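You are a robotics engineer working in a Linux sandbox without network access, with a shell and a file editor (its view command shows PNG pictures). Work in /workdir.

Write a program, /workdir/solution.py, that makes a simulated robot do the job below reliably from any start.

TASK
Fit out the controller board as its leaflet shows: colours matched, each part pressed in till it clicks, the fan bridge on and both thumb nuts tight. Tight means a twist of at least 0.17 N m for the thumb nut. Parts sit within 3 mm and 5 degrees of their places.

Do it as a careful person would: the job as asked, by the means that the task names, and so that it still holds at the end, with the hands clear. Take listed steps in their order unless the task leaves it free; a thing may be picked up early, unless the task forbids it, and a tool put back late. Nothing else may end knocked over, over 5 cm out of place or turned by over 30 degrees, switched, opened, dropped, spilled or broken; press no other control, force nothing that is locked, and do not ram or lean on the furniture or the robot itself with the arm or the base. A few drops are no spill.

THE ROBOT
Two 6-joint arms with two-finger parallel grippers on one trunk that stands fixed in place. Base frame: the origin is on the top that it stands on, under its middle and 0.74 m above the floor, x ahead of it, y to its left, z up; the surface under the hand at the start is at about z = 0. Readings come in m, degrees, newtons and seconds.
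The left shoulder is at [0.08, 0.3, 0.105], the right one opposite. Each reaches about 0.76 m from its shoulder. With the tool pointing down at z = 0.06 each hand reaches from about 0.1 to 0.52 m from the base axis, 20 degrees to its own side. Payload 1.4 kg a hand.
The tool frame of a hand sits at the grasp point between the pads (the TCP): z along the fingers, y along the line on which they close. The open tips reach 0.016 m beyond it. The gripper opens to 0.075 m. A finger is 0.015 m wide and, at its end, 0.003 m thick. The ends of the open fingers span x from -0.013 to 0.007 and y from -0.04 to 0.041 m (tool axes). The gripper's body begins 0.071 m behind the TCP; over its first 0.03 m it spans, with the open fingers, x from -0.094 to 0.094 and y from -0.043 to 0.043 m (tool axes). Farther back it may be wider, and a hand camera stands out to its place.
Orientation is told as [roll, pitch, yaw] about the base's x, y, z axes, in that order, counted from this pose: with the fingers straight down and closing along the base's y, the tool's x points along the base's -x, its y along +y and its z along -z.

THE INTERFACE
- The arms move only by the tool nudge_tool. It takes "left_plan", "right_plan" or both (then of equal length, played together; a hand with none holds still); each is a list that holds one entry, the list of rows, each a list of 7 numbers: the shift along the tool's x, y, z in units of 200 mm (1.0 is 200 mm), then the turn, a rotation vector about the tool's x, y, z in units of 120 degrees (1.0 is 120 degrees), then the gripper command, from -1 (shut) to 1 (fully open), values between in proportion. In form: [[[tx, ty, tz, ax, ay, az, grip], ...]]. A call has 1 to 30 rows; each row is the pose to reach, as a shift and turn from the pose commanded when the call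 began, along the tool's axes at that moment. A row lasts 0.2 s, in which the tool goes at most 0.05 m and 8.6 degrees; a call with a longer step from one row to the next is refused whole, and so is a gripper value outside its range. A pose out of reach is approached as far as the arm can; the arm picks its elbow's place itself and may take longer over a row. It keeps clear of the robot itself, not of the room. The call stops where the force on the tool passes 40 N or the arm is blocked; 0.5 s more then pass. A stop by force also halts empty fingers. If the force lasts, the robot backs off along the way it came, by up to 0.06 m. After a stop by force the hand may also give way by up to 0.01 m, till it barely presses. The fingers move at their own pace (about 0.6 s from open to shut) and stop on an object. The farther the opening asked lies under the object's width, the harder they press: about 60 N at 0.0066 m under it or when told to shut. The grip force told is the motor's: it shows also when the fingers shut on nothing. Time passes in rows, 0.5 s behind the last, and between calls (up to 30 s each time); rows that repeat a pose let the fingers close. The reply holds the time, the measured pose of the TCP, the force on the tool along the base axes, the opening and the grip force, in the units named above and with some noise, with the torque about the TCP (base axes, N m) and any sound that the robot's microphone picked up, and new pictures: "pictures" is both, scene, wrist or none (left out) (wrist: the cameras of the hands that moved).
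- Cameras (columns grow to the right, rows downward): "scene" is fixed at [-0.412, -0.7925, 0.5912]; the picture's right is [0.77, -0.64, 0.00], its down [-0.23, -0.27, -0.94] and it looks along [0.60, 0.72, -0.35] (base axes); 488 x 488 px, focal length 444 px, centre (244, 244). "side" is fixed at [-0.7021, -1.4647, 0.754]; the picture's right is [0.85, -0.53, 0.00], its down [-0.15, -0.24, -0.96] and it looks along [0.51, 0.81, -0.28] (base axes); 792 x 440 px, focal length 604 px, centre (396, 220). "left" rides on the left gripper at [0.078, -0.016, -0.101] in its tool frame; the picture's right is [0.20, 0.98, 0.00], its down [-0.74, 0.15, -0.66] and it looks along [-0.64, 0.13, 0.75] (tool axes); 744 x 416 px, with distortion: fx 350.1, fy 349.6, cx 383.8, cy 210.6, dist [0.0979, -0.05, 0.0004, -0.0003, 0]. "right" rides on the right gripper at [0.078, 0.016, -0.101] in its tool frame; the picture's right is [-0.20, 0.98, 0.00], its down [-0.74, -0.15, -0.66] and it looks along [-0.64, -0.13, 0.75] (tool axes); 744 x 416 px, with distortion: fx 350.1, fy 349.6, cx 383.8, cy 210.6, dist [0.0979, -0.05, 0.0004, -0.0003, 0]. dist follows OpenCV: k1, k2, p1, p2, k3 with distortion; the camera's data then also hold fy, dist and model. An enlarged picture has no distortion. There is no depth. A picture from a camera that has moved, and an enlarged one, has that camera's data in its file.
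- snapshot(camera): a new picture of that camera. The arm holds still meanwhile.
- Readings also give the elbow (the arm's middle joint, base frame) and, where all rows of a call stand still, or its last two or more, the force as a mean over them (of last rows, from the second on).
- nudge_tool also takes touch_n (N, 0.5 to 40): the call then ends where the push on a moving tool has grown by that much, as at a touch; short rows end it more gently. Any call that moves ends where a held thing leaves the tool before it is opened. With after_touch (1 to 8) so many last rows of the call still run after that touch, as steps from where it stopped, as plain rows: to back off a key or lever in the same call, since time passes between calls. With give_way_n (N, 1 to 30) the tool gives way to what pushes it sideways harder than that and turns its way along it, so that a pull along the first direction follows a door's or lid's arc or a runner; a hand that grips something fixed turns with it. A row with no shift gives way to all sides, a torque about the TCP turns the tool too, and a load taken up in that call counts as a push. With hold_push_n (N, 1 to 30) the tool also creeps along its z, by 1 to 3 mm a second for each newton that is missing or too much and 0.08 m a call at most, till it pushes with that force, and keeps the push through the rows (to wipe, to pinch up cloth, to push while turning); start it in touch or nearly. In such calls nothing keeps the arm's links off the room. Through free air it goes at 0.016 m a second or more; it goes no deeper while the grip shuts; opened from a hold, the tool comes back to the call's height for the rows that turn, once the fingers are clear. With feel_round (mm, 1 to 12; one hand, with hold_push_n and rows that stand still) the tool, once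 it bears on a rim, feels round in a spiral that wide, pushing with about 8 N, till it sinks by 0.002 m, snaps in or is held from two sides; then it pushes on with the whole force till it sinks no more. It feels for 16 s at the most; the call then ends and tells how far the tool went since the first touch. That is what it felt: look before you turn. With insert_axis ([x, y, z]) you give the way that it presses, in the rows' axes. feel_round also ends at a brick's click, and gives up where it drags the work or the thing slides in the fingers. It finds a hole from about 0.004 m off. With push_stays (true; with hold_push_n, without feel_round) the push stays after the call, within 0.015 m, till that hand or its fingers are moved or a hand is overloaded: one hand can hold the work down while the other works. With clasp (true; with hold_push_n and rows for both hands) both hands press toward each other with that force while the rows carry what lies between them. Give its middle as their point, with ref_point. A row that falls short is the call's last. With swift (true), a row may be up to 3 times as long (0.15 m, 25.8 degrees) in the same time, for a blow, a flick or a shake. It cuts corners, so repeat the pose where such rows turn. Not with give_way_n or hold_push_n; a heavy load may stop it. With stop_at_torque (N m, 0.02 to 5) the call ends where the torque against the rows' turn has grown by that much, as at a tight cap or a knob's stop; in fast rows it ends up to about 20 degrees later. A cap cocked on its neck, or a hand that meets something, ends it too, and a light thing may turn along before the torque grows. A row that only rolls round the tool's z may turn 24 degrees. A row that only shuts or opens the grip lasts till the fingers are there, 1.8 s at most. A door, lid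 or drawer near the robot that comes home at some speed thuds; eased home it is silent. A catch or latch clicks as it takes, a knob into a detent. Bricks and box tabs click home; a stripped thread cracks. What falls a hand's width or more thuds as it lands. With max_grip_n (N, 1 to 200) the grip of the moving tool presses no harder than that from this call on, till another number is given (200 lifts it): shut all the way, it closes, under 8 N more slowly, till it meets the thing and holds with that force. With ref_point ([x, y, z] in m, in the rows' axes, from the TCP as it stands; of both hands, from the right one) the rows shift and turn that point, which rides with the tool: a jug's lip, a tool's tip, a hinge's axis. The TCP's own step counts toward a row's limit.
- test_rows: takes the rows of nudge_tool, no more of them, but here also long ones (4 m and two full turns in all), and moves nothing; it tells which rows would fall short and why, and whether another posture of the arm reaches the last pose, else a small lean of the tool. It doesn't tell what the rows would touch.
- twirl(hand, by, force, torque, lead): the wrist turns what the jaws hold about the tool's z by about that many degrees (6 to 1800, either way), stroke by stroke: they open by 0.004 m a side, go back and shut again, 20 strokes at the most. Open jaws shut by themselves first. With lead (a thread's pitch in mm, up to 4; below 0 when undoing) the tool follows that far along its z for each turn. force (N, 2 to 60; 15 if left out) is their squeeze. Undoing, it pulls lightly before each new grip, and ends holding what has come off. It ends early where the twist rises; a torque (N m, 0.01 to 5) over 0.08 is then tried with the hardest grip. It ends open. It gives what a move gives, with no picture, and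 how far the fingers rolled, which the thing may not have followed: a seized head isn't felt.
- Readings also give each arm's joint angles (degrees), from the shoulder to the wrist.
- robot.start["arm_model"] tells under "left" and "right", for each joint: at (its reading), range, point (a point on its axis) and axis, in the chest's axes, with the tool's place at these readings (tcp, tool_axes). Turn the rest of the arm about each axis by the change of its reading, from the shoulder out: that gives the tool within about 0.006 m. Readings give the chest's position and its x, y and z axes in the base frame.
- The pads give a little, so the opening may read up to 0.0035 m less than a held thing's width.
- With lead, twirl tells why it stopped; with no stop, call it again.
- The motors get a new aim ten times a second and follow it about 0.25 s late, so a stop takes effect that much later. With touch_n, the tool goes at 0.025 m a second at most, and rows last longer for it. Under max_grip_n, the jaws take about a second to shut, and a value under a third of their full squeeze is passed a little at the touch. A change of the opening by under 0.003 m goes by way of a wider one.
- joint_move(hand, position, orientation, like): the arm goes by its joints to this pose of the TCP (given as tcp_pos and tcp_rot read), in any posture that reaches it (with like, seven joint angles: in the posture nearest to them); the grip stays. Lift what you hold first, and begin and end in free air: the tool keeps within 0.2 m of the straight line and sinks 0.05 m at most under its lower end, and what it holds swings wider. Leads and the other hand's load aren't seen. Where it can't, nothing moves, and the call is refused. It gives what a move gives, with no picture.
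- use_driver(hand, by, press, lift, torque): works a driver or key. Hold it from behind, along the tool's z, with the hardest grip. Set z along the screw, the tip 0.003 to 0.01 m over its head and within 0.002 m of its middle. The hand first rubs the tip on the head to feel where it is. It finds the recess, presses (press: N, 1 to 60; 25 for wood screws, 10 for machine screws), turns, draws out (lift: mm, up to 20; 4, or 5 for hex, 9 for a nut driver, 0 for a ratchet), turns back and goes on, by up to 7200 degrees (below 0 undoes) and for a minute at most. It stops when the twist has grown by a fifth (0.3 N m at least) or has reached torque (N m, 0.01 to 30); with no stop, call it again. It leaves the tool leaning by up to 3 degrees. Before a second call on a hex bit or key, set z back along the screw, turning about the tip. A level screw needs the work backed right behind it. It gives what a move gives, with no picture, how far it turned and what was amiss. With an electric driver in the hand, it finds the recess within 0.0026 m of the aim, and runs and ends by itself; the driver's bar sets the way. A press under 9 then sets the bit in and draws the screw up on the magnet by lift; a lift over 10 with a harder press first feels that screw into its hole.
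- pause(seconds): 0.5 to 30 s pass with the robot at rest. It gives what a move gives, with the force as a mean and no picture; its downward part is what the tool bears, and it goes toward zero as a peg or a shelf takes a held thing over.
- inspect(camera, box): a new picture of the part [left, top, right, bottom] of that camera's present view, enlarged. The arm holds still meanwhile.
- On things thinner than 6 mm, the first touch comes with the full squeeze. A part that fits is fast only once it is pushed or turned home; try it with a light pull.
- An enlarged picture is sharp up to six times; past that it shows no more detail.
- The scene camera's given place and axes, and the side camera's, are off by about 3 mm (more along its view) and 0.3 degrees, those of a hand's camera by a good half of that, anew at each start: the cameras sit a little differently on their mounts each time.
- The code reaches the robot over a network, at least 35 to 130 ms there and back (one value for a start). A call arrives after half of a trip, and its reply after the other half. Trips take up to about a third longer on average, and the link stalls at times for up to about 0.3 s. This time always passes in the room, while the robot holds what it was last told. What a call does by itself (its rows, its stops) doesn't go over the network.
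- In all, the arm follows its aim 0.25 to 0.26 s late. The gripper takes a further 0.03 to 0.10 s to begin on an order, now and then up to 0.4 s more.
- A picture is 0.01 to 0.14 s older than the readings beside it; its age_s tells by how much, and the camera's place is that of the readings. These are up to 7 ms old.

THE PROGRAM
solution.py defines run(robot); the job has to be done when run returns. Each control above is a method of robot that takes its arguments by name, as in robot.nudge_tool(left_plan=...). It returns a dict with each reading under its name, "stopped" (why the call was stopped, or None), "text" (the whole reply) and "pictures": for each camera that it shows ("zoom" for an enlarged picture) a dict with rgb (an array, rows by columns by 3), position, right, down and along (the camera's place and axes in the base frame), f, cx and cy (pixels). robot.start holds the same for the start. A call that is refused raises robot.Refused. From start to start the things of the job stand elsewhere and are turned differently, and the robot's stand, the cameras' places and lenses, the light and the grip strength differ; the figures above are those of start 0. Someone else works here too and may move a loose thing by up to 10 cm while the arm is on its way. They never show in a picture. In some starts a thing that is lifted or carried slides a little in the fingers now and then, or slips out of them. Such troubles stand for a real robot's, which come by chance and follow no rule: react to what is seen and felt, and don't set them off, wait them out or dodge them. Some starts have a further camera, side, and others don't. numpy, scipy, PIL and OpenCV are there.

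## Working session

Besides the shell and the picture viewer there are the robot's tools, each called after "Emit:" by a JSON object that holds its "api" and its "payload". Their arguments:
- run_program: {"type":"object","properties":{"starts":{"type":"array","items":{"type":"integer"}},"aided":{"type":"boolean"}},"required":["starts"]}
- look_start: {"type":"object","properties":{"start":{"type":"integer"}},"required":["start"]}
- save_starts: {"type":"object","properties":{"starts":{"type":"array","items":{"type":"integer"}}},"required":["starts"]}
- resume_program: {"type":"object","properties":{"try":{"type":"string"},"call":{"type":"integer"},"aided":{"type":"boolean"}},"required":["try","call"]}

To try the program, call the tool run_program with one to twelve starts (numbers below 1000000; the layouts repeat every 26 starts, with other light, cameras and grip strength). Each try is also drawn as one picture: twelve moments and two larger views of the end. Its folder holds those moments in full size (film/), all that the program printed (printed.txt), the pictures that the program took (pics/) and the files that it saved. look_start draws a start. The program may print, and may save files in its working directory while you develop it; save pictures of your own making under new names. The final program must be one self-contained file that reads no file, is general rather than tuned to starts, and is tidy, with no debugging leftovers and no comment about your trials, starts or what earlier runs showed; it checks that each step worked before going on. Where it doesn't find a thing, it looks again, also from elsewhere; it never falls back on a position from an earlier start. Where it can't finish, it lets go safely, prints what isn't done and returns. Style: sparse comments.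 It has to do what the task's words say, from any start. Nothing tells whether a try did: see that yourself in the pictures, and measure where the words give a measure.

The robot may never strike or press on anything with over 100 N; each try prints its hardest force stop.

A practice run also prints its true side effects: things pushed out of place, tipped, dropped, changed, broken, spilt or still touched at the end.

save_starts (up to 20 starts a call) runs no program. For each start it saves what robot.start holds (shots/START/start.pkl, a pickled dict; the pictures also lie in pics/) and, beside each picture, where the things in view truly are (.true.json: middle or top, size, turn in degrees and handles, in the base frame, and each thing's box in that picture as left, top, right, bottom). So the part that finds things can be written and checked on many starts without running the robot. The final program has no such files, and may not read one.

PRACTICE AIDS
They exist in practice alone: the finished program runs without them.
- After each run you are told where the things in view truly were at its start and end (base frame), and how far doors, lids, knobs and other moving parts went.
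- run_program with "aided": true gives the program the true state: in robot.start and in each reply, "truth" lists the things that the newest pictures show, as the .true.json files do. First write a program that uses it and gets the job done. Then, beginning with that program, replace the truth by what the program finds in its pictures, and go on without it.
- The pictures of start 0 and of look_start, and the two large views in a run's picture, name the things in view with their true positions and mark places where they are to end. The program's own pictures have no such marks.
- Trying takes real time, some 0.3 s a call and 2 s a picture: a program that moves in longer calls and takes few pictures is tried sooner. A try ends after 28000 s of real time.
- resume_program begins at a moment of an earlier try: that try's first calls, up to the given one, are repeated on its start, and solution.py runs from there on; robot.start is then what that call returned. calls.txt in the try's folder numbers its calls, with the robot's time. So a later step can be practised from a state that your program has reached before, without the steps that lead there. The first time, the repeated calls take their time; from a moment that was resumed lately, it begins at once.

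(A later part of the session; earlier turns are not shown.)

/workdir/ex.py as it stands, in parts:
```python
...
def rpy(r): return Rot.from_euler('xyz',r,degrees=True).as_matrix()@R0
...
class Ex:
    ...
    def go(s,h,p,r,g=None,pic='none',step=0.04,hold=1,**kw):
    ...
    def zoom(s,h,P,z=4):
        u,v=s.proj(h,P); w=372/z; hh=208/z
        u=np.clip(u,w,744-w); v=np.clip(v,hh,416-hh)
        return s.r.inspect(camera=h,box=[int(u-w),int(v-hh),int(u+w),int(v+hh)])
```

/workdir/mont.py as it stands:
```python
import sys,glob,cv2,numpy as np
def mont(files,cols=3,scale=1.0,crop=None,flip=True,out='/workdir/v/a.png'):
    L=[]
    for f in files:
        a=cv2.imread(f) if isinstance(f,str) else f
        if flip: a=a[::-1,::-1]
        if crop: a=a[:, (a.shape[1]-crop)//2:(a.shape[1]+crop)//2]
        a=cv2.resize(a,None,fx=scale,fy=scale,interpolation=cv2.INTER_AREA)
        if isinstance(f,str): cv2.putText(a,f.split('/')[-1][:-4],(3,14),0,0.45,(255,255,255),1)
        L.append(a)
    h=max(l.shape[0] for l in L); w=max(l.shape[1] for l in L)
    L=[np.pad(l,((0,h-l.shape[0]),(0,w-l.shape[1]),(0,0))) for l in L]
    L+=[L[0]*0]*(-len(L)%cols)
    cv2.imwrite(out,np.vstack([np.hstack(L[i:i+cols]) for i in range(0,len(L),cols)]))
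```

View /workdir/v/a.png

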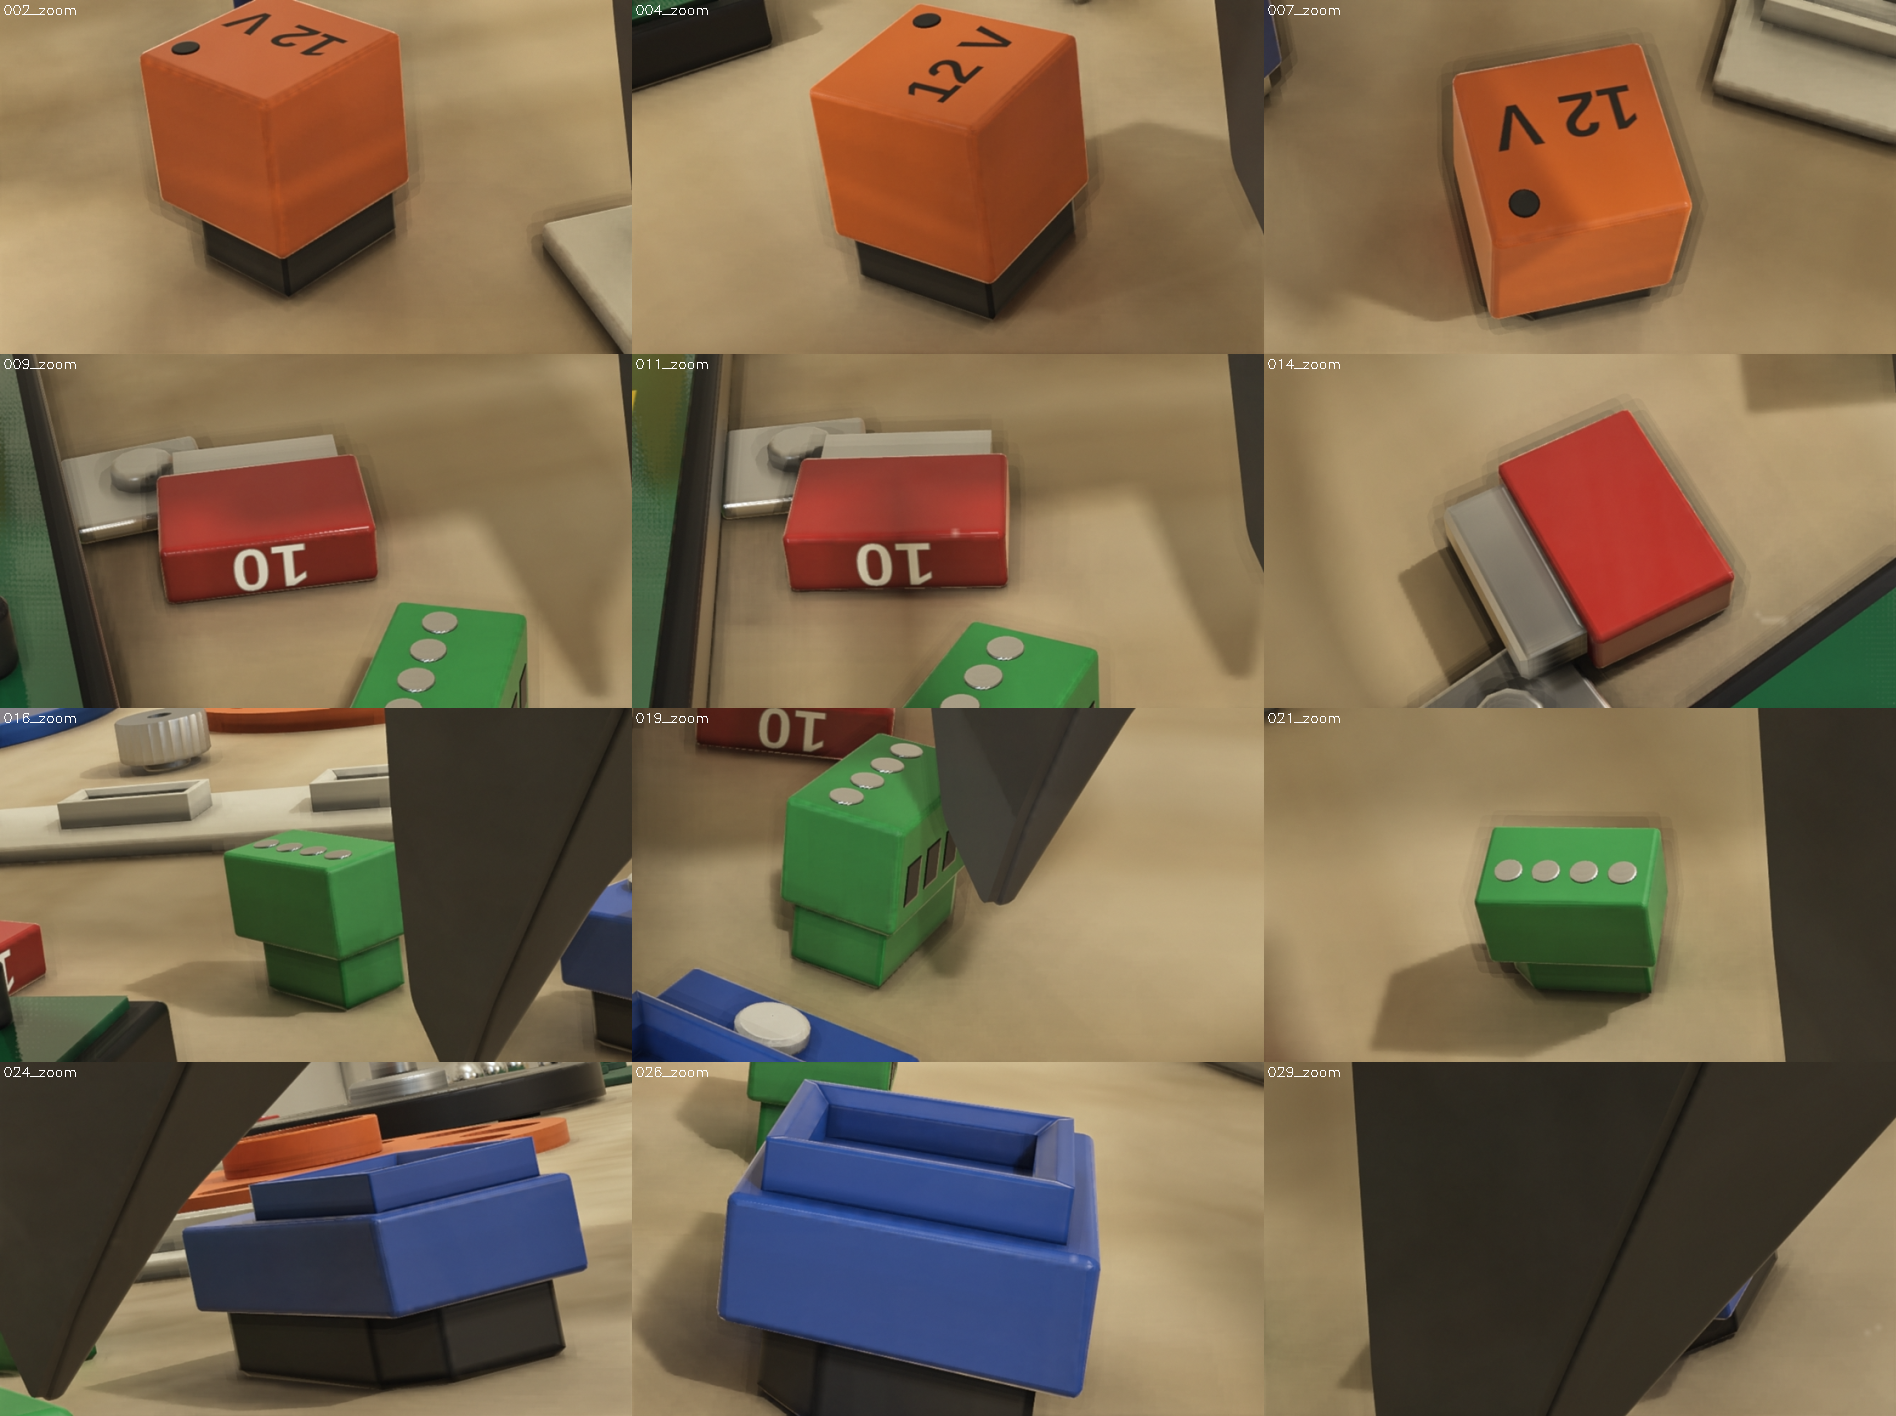

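View /workdir/v/b.png

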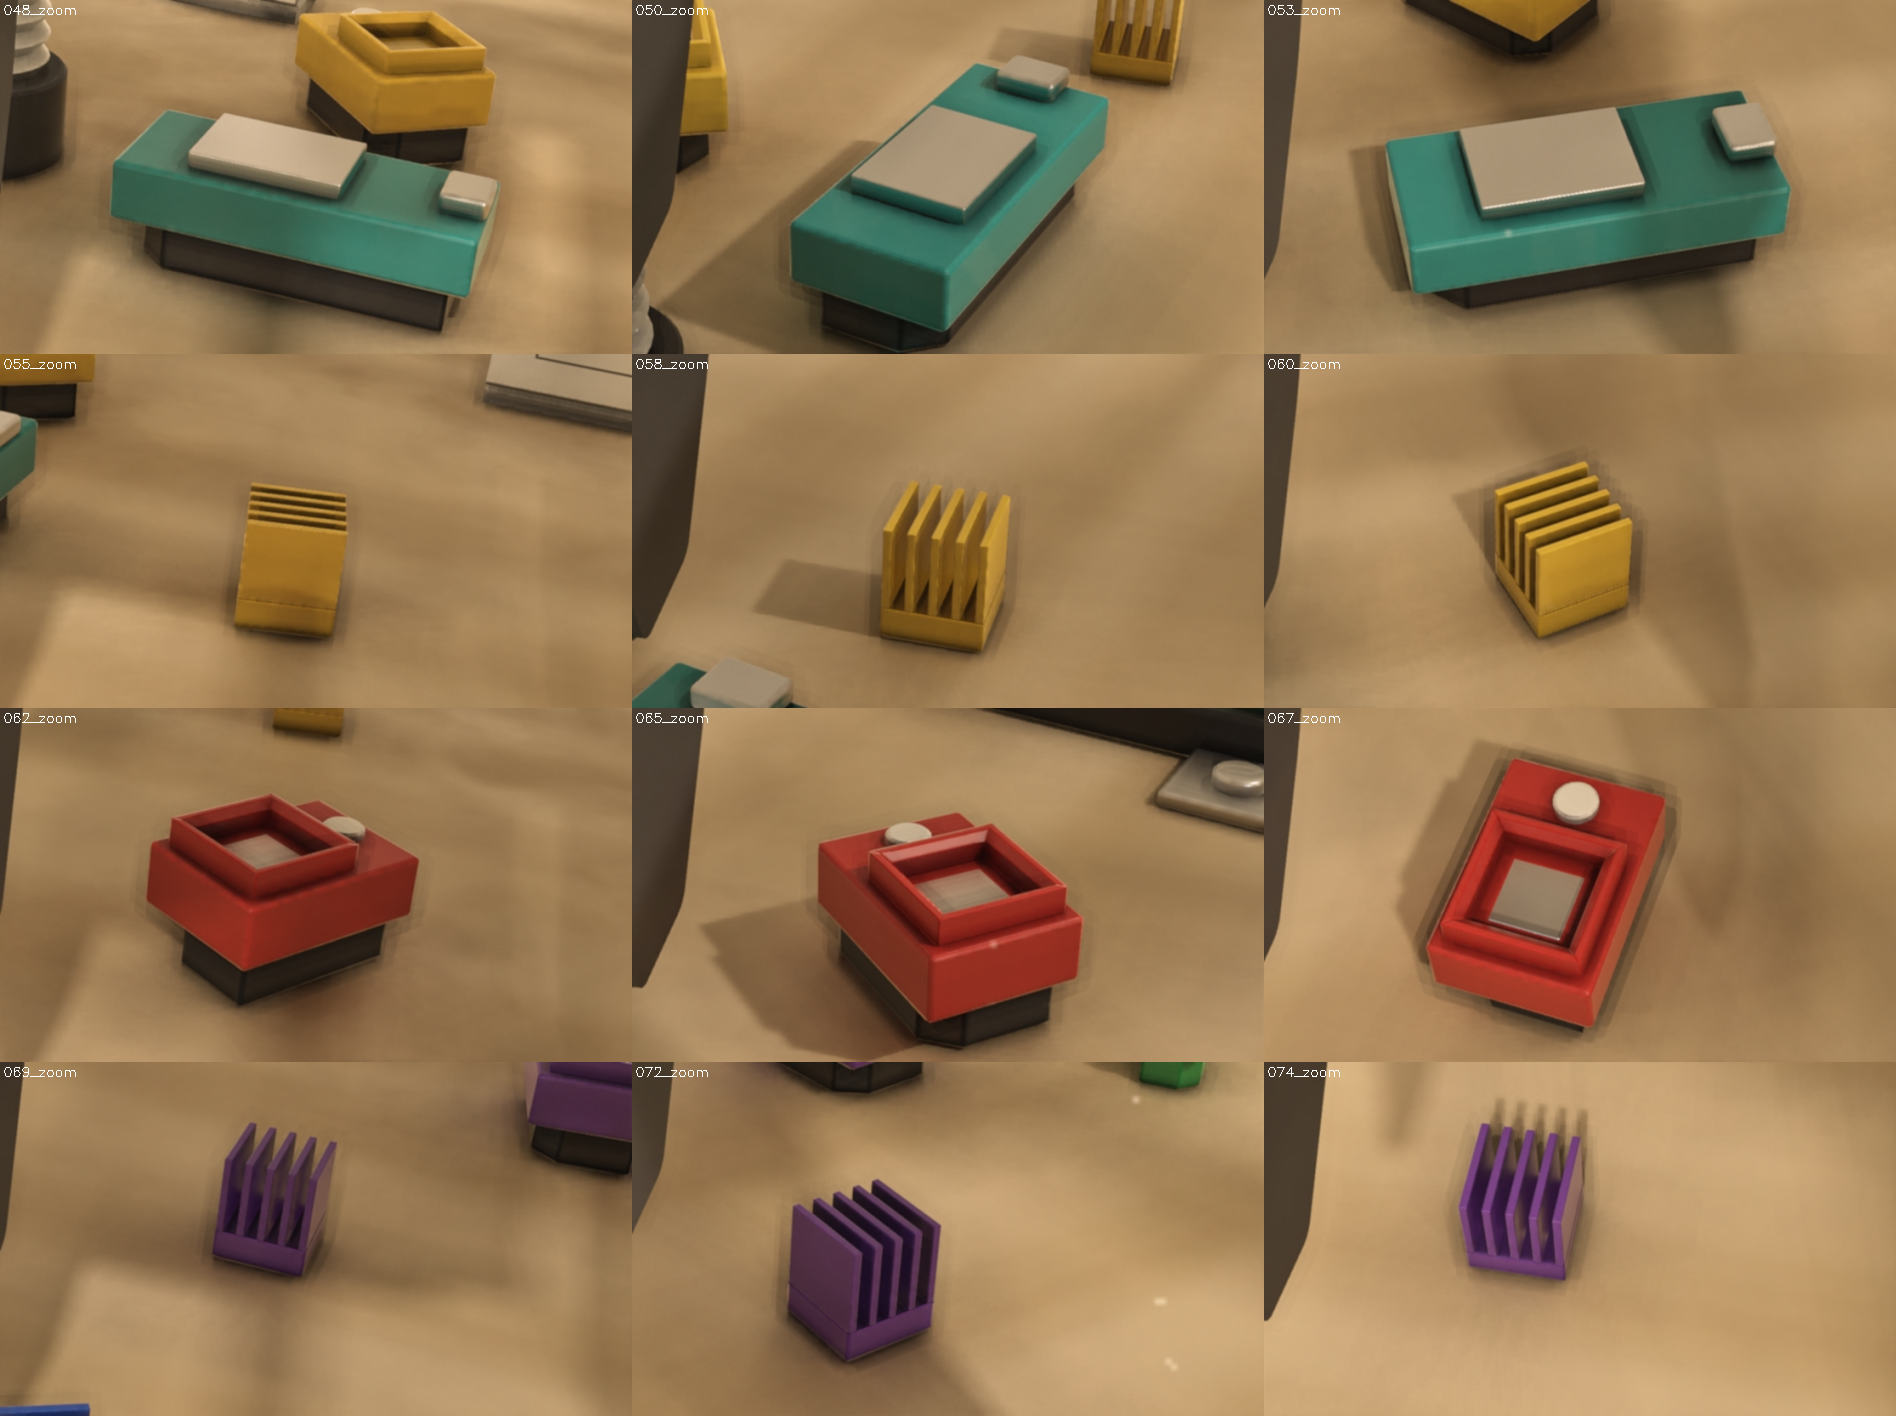

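```bash
cd /workdir
cat > solution.py <<'EOF'
import sys; sys.path.insert(0,'/workdir')
from ex import *
def run(robot):
    E=Ex(robot)
    def look(h,P,yaw,pitch,back=0.05,z=6):
        R=Rot.from_euler('z',yaw,degrees=True).as_matrix()@rpy([0,pitch,0])
        k=1 if h=='left' else -1
        p=np.array(P)+R@(np.array([0.078,-0.016*k,-0.101])*back/0.128)
        o=E.go(h,p,R)
        if 'reach' in o['text']: E.cmd[h]=(np.array(o[h+'_tcp_pos']),rpy(o[h+'_tcp_rot']))
        E.zoom(h,P,z)
    for P in ([0.462,-0.305,0.015],[0.455,-0.405,0.005],[0.365,-0.435,0.005],[0.34,-0.355,0.005]):
        for yaw,pitch in ((0,-25),(-30,0)):
            look('right',P,yaw,pitch,0.075,4)
    E.go('right',[0.35,-0.25,0.12],[0,0,0])
    for P in ([0.465,-0.19,0.005],[0.478,-0.13,0.005],[0.485,-0.06,0.005]):
        look('right',P,20,-15,0.075,2.5)
    # board from many sides
    for p,r in (([0.33,-0.15,0.09],[0,0,0]),([0.33,-0.08,0.09],[0,0,0]),([0.36,-0.13,0.1],[0,0,50]),([0.30,-0.12,0.09],[0,15,30]),([0.30,-0.06,0.09],[0,5,-30]),([0.33,-0.10,0.07],[0,-20,20]),([0.33,-0.06,0.08],[0,0,100])):
        E.go('right',p,r,pic='wrist')
        for b in ([130,0,410,157],[360,0,640,157],[250,130,530,287]):
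            robot.inspect(camera='right',box=b)
    E.go('right',[0.35,-0.25,0.12],[0,0,0])
    for p,r in (([0.33,0.0,0.09],[0,0,0]),([0.35,-0.02,0.08],[0,0,-60]),([0.35,-0.02,0.07],[0,-20,-80])):
        E.go('left',p,r,pic='wrist')
        for b in ([130,0,410,157],[360,0,640,157],[250,130,530,287]):
            robot.inspect(camera='left',box=b)
    for g in (0.3,-0.3,-1):
        E.go('left',[0.33,0.1,0.1],[0,0,0],g=g,hold=5,pic='wrist')
    robot.inspect(camera='left',box=[290,130,480,270])
EOF
```

```text
(no output)
```

Emit:
{"api": "run_program", "payload": {"starts": [0]}}

```text
start 0: the program ran to its end; ended at 58 s after 68 calls; force stops 0; side effects: none; picture: runs/006_start0/film.png
truly, at the start (base frame, m): fan bridge middle [0.482, -0.095, 0.007], turned -80.0 degrees; red driver module middle [0.343, 0.108, 0.011], turned 56.0 degrees; red heat sink middle [0.132, -0.008, 0.009], turned 78.0 degrees; blue driver module middle [0.181, -0.225, 0.011], turned 56.0 degrees; blue heat sink middle [0.113, 0.11, 0.009], turned -151.0 degrees; yellow driver module middle [0.498, 0.196, 0.011], turned 128.0 degrees; yellow heat sink middle [0.438, 0.126, 0.009], turned 13.0 degrees; purple driver module middle [0.261, 0.064, 0.011], turned 99.0 degrees; purple heat sink middle [0.192, 0.105, 0.009], turned 91.0 degrees; terminal block middle [0.127, -0.086, 0.011], turned -100.0 degrees; terminal block middle [0.229, 0.006, 0.011], turned 126.0 degrees; terminal block middle [0.168, -0.109, 0.011], turned -132.0 degrees; terminal block middle [0.236, -0.247, 0.011], turned -32.0 degrees; processor module middle [0.439, 0.197, 0.01], turned 89.0 degrees; relay middle [0.401, -0.292, 0.016], turned 31.0 degrees; red fuse middle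 [0.302, -0.242, 0.005], turned 179.0 degrees
truly, at the end (base frame, m): fan bridge middle [0.482, -0.095, 0.007], turned -80.0 degrees; red driver module middle [0.343, 0.108, 0.011], turned 56.0 degrees; red heat sink middle [0.132, -0.008, 0.009], turned 78.0 degrees; blue driver module middle [0.181, -0.225, 0.011], turned 56.0 degrees; blue heat sink middle [0.113, 0.11, 0.009], turned -151.0 degrees; yellow driver module middle [0.498, 0.196, 0.011], turned 128.0 degrees; yellow heat sink middle [0.438, 0.126, 0.009], turned 13.0 degrees; purple driver module middle [0.261, 0.064, 0.011], turned 99.0 degrees; purple heat sink middle [0.192, 0.105, 0.009], turned 91.0 degrees; terminal block middle [0.127, -0.086, 0.011], turned -100.0 degrees; terminal block middle [0.229, 0.006, 0.011], turned 126.0 degrees; terminal block middle [0.168, -0.109, 0.011], turned -132.0 degrees; terminal block middle [0.236, -0.247, 0.011], turned -32.0 degrees; processor module middle [0.439, 0.197, 0.01], turned 89.0 degrees; relay middle [0.401, -0.292, 0.016], turned 31.0 degrees; red fuse middle [0.302, -0.242, 0.005], turned 179.0 degrees
, 20.0] [32.0, 32.6, 0.0, 77.7, 55.8, 91.4, 11.6] [-5.1, -3.4, 0.0] 0.0752 None []
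go right [ 0.33 -0.15  0.09] [0. 0. 0.] -> [0.3269, -0.1473, 0.0928] [0.0, 1.7, 0.5] [25.9, 18.1, 0.0, 91.2, 72.3, 89.3, 25.4] [0.5, 1.7, 0.6] 0.0752 None []
go right [ 0.33 -0.08  0.09] [0. 0. 0.] -> [0.3249, -0.0756, 0.0956] [0.5, 1.2, 0.3] [35.6, 25.3, 0.0, 80.4, 75.0, 88.9, 35.2] [-3.6, -3.0, -1.8] 0.0752 None []
go right [ 0.36 -0.13  0.1 ] [ 0.  0. 50.] -> [0.3566, -0.1248, 0.1018] [1.4, 1.0, 49.9] [32.3, 27.0, 0.0, 76.5, 77.9, 89.0, -17.7] [-0.4, 0.6, -0.2] 0.0752 None []
go right [ 0.3  -0.12  0.09] [-0. 15. 30.] -> [0.2964, -0.1168, 0.0966] [1.0, 15.3, 30.5] [35.7, 30.0, 0.0, 77.6, 87.6, 87.6, 5.0] [-2.1, -3.1, -0.8] 0.0752 None []
go right [ 0.3  -0.06  0.09] [  0.   5. -30.] -> [0.2979, -0.0558, 0.0925] [-0.9, 6.7, -30.2] [36.1, 21.7, 0.0, 87.6, 74.3, 84.2, 66.0] [3.3, 1.5, 0.5] 0.0752 None []
go right [ 0.33 -0.1   0.07] [  0. -20.  20.] -> [0.3259, -0.0938, 0.0729] [1.2, -18.1, 19.4] [37.7, 8.0, 0.0, 107.5, 46.9, 94.4, 17.4] [4.9, 4.2, 1.7] 0.0752 None []
go right [ 0.33 -0.06  0.08] [  0.   0. 100.] -> [0.3256, -0.0565, 0.0853] [1.6, -1.1, 99.4] [47.2, 26.2, 0.0, 81.1, 73.3, 88.2, -52.2] [-3.2, -4.1, -2.0] 0.0752 None []
go right [ 0.35 -0.25  0.12] [0. 0. 0.] -> [0.3485, -0.2454, 0.1208] [0.5, 1.5, 0.6] [9.0, 15.6, 0.0, 88.1, 77.8, 89.3, 8.5] [4.0, 0.7, 1.0] 0.0752 None []
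go left [0.33 0.   0.09] [0. 0. 0.] -> [0.3228, -0.0069, 0.0918] [-0.4, 1.3, -0.3] [44.5, 38.8, 0.0, 60.3, 81.5, 88.8, 44.3] [-4.0, 3.7, -2.1] 0.0748 None []
go left [ 0.35 -0.02  0.08] [  0.   0. -60.] -> [0.3419, -0.0206, 0.0811] [-1.6, -0.1, -55.5] [48.8, 50.4, 0.0, 42.4, 87.3, 88.4, -6.8] [3.5, -2.8, 1.5] 0.0748 None ['left hand out of reach, approached as far as the arm can: row 8 (row 8: joint 4 at its end (1 is at the shoulder); short by 0.004 m and 4.0 degrees)']
go left [ 0.35 -0.02  0.07] [  0. -20. -80.] -> [0.3395, -0.023, 0.0653] [-1.9, -19.6, -75.4] [47.6, 28.3, 0.0, 82.3, 52.7, 79.3, -26.5] [3.7, -5.0, 0.2] 0.0748 None []
go left [0.33 0.1  0.1 ] [0. 0. 0.] -> [0.3151, 0.0944, 0.097] [-0.6, 1.7, 3.2] [33.5, 20.8, 0.0, 86.5, 73.7, 88.5, 36.8] [2.0, -0.8, -0.2] 0.049 None []
go left [0.33 0.1  0.1 ] [0. 0. 0.] -> [0.3151, 0.0945, 0.097] [-0.6, 1.7, 3.3] [33.5, 20.8, 0.0, 86.5, 73.7, 88.5, 36.8] [0.4, -0.9, -0.7] 0.026 None []
go left [0.33 0.1  0.1 ] [0. 0. 0.] -> [0.3152, 0.0945, 0.0971] [-0.6, 1.7, 3.3] [33.5, 20.8, 0.0, 86.5, 73.7, 88.5, 36.8] [1.0, -0.7, 0.1] 0.0003 None []
```

```bash
cd /workdir; ls runs/006_start0/pics/*.png | sed 's/.*\///' | tr '\n' ' '; python3 -c "
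from mont import *
F=sorted(glob.glob('runs/006_start0/pics/*zoom.png'))
mont(F[:11]+F[-1:],3,0.8)
"
```

```text
000_left.png 000_right.png 000_scene.png 000_side.png 002_zoom.png 004_zoom.png 007_zoom.png 009_zoom.png 011_zoom.png 014_zoom.png 016_zoom.png 018_zoom.png 022_zoom.png 024_zoom.png 026_zoom.png 027_right.png 029_zoom.png 030_zoom.png 031_zoom.png 032_right.png 033_zoom.png 034_zoom.png 035_zoom.png 036_right.png 037_zoom.png 038_zoom.png 039_zoom.png 040_right.png 042_zoom.png 043_zoom.png 044_zoom.png 045_right.png 046_zoom.png 047_zoom.png 048_zoom.png 049_right.png 051_zoom.png 052_zoom.png 053_zoom.png 054_right.png 055_zoom.png 056_zoom.png 057_zoom.png 060_left.png 061_zoom.png 062_zoom.png 063_zoom.png 064_left.png 066_zoom.png 067_zoom.png 068_zoom.png 069_left.png 070_zoom.png 071_zoom.png 072_zoom.png 073_left.png 075_left.png 076_left.png 077_zoom.png 
```

View /workdir/v/a.png

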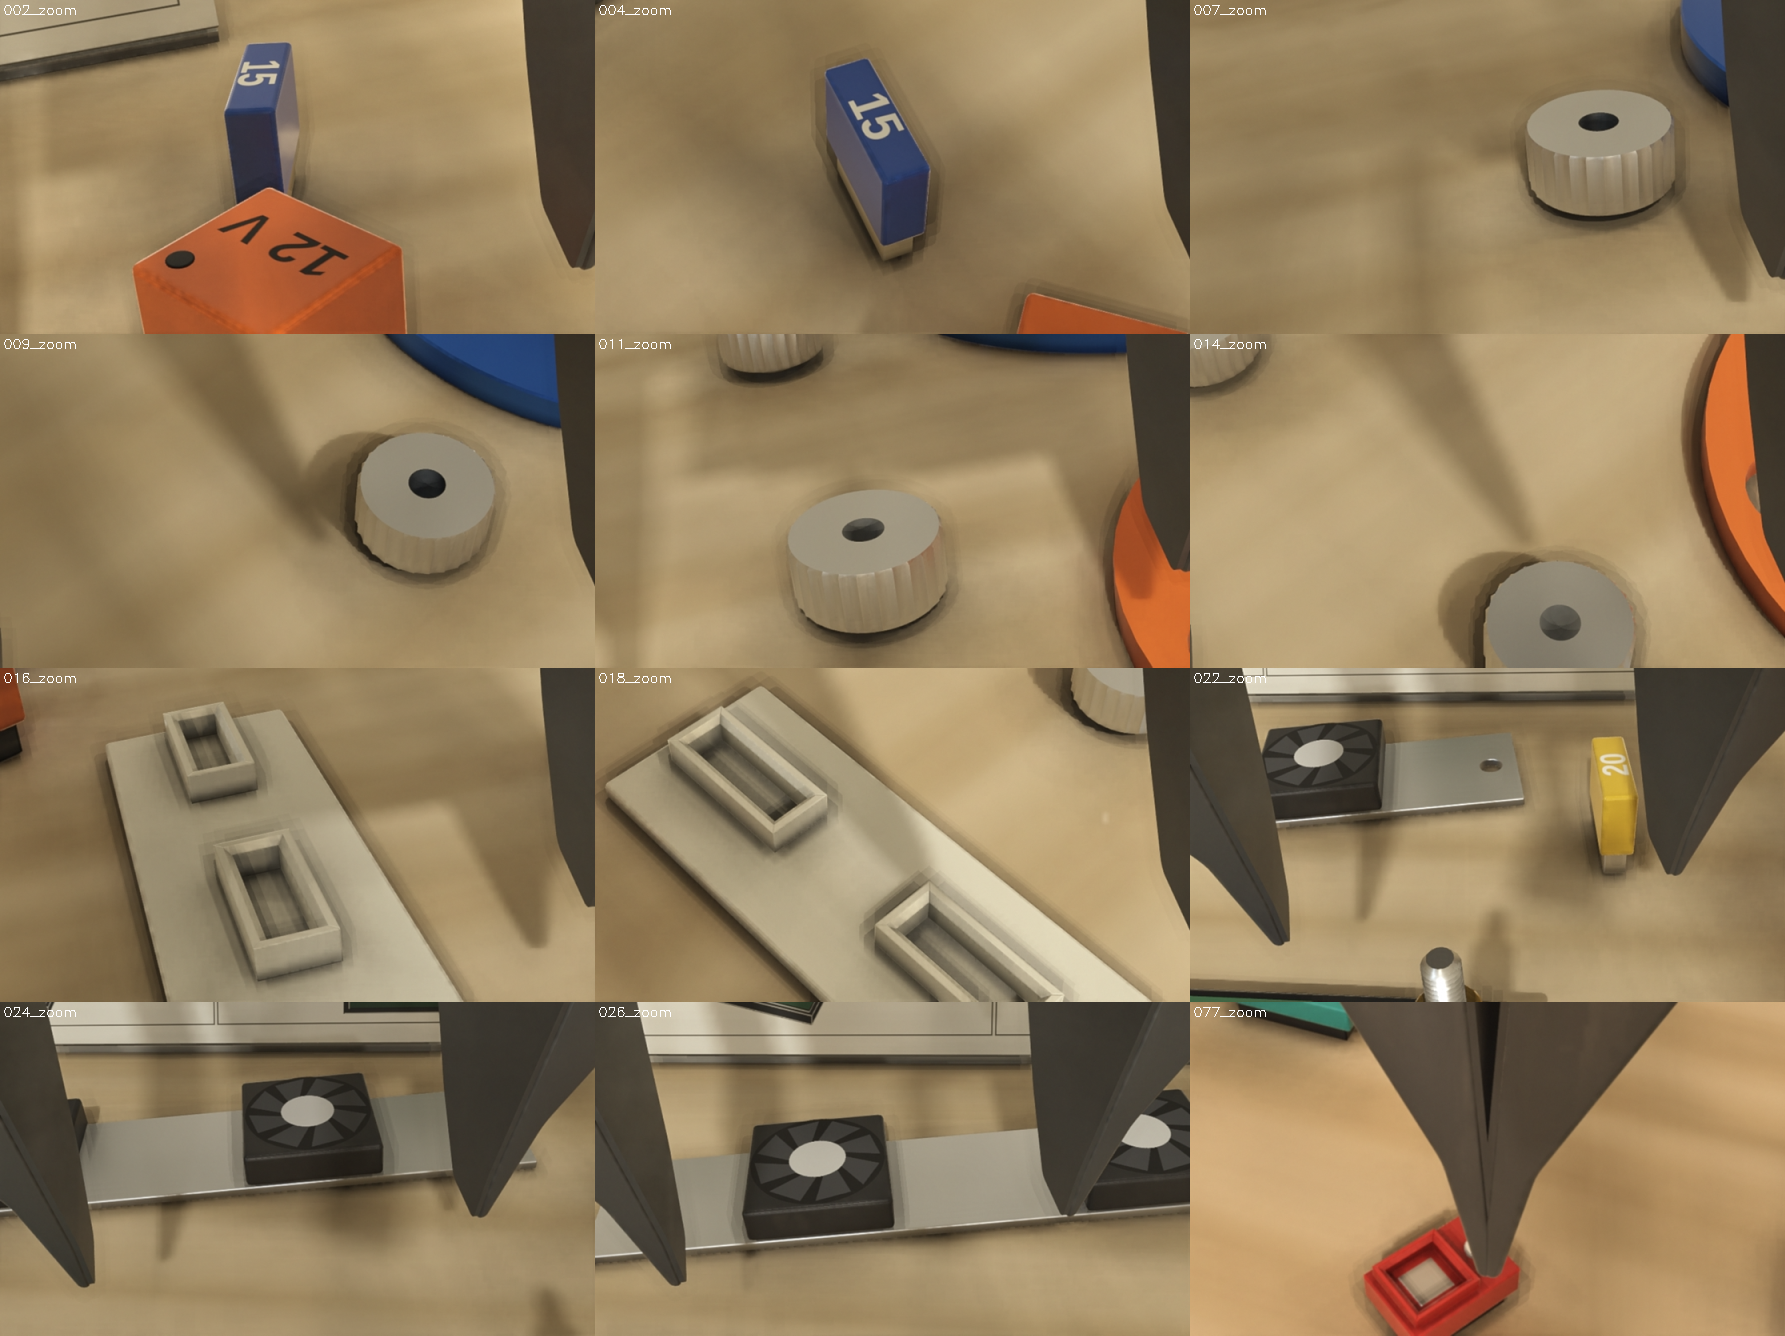

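```bash
cd /workdir; python3 -c "
from mont import *
d='runs/006_start0/pics/'
mont([d+n+'.png' for n in ('027_right','036_right','045_right','054_right','060_left','069_left')],2,1.2)
mont([d+n+'_zoom.png' for n in ('029','030','031','034','044','048')],2,1.2,out='v/b.png')
"
```

```text
(no output)
```

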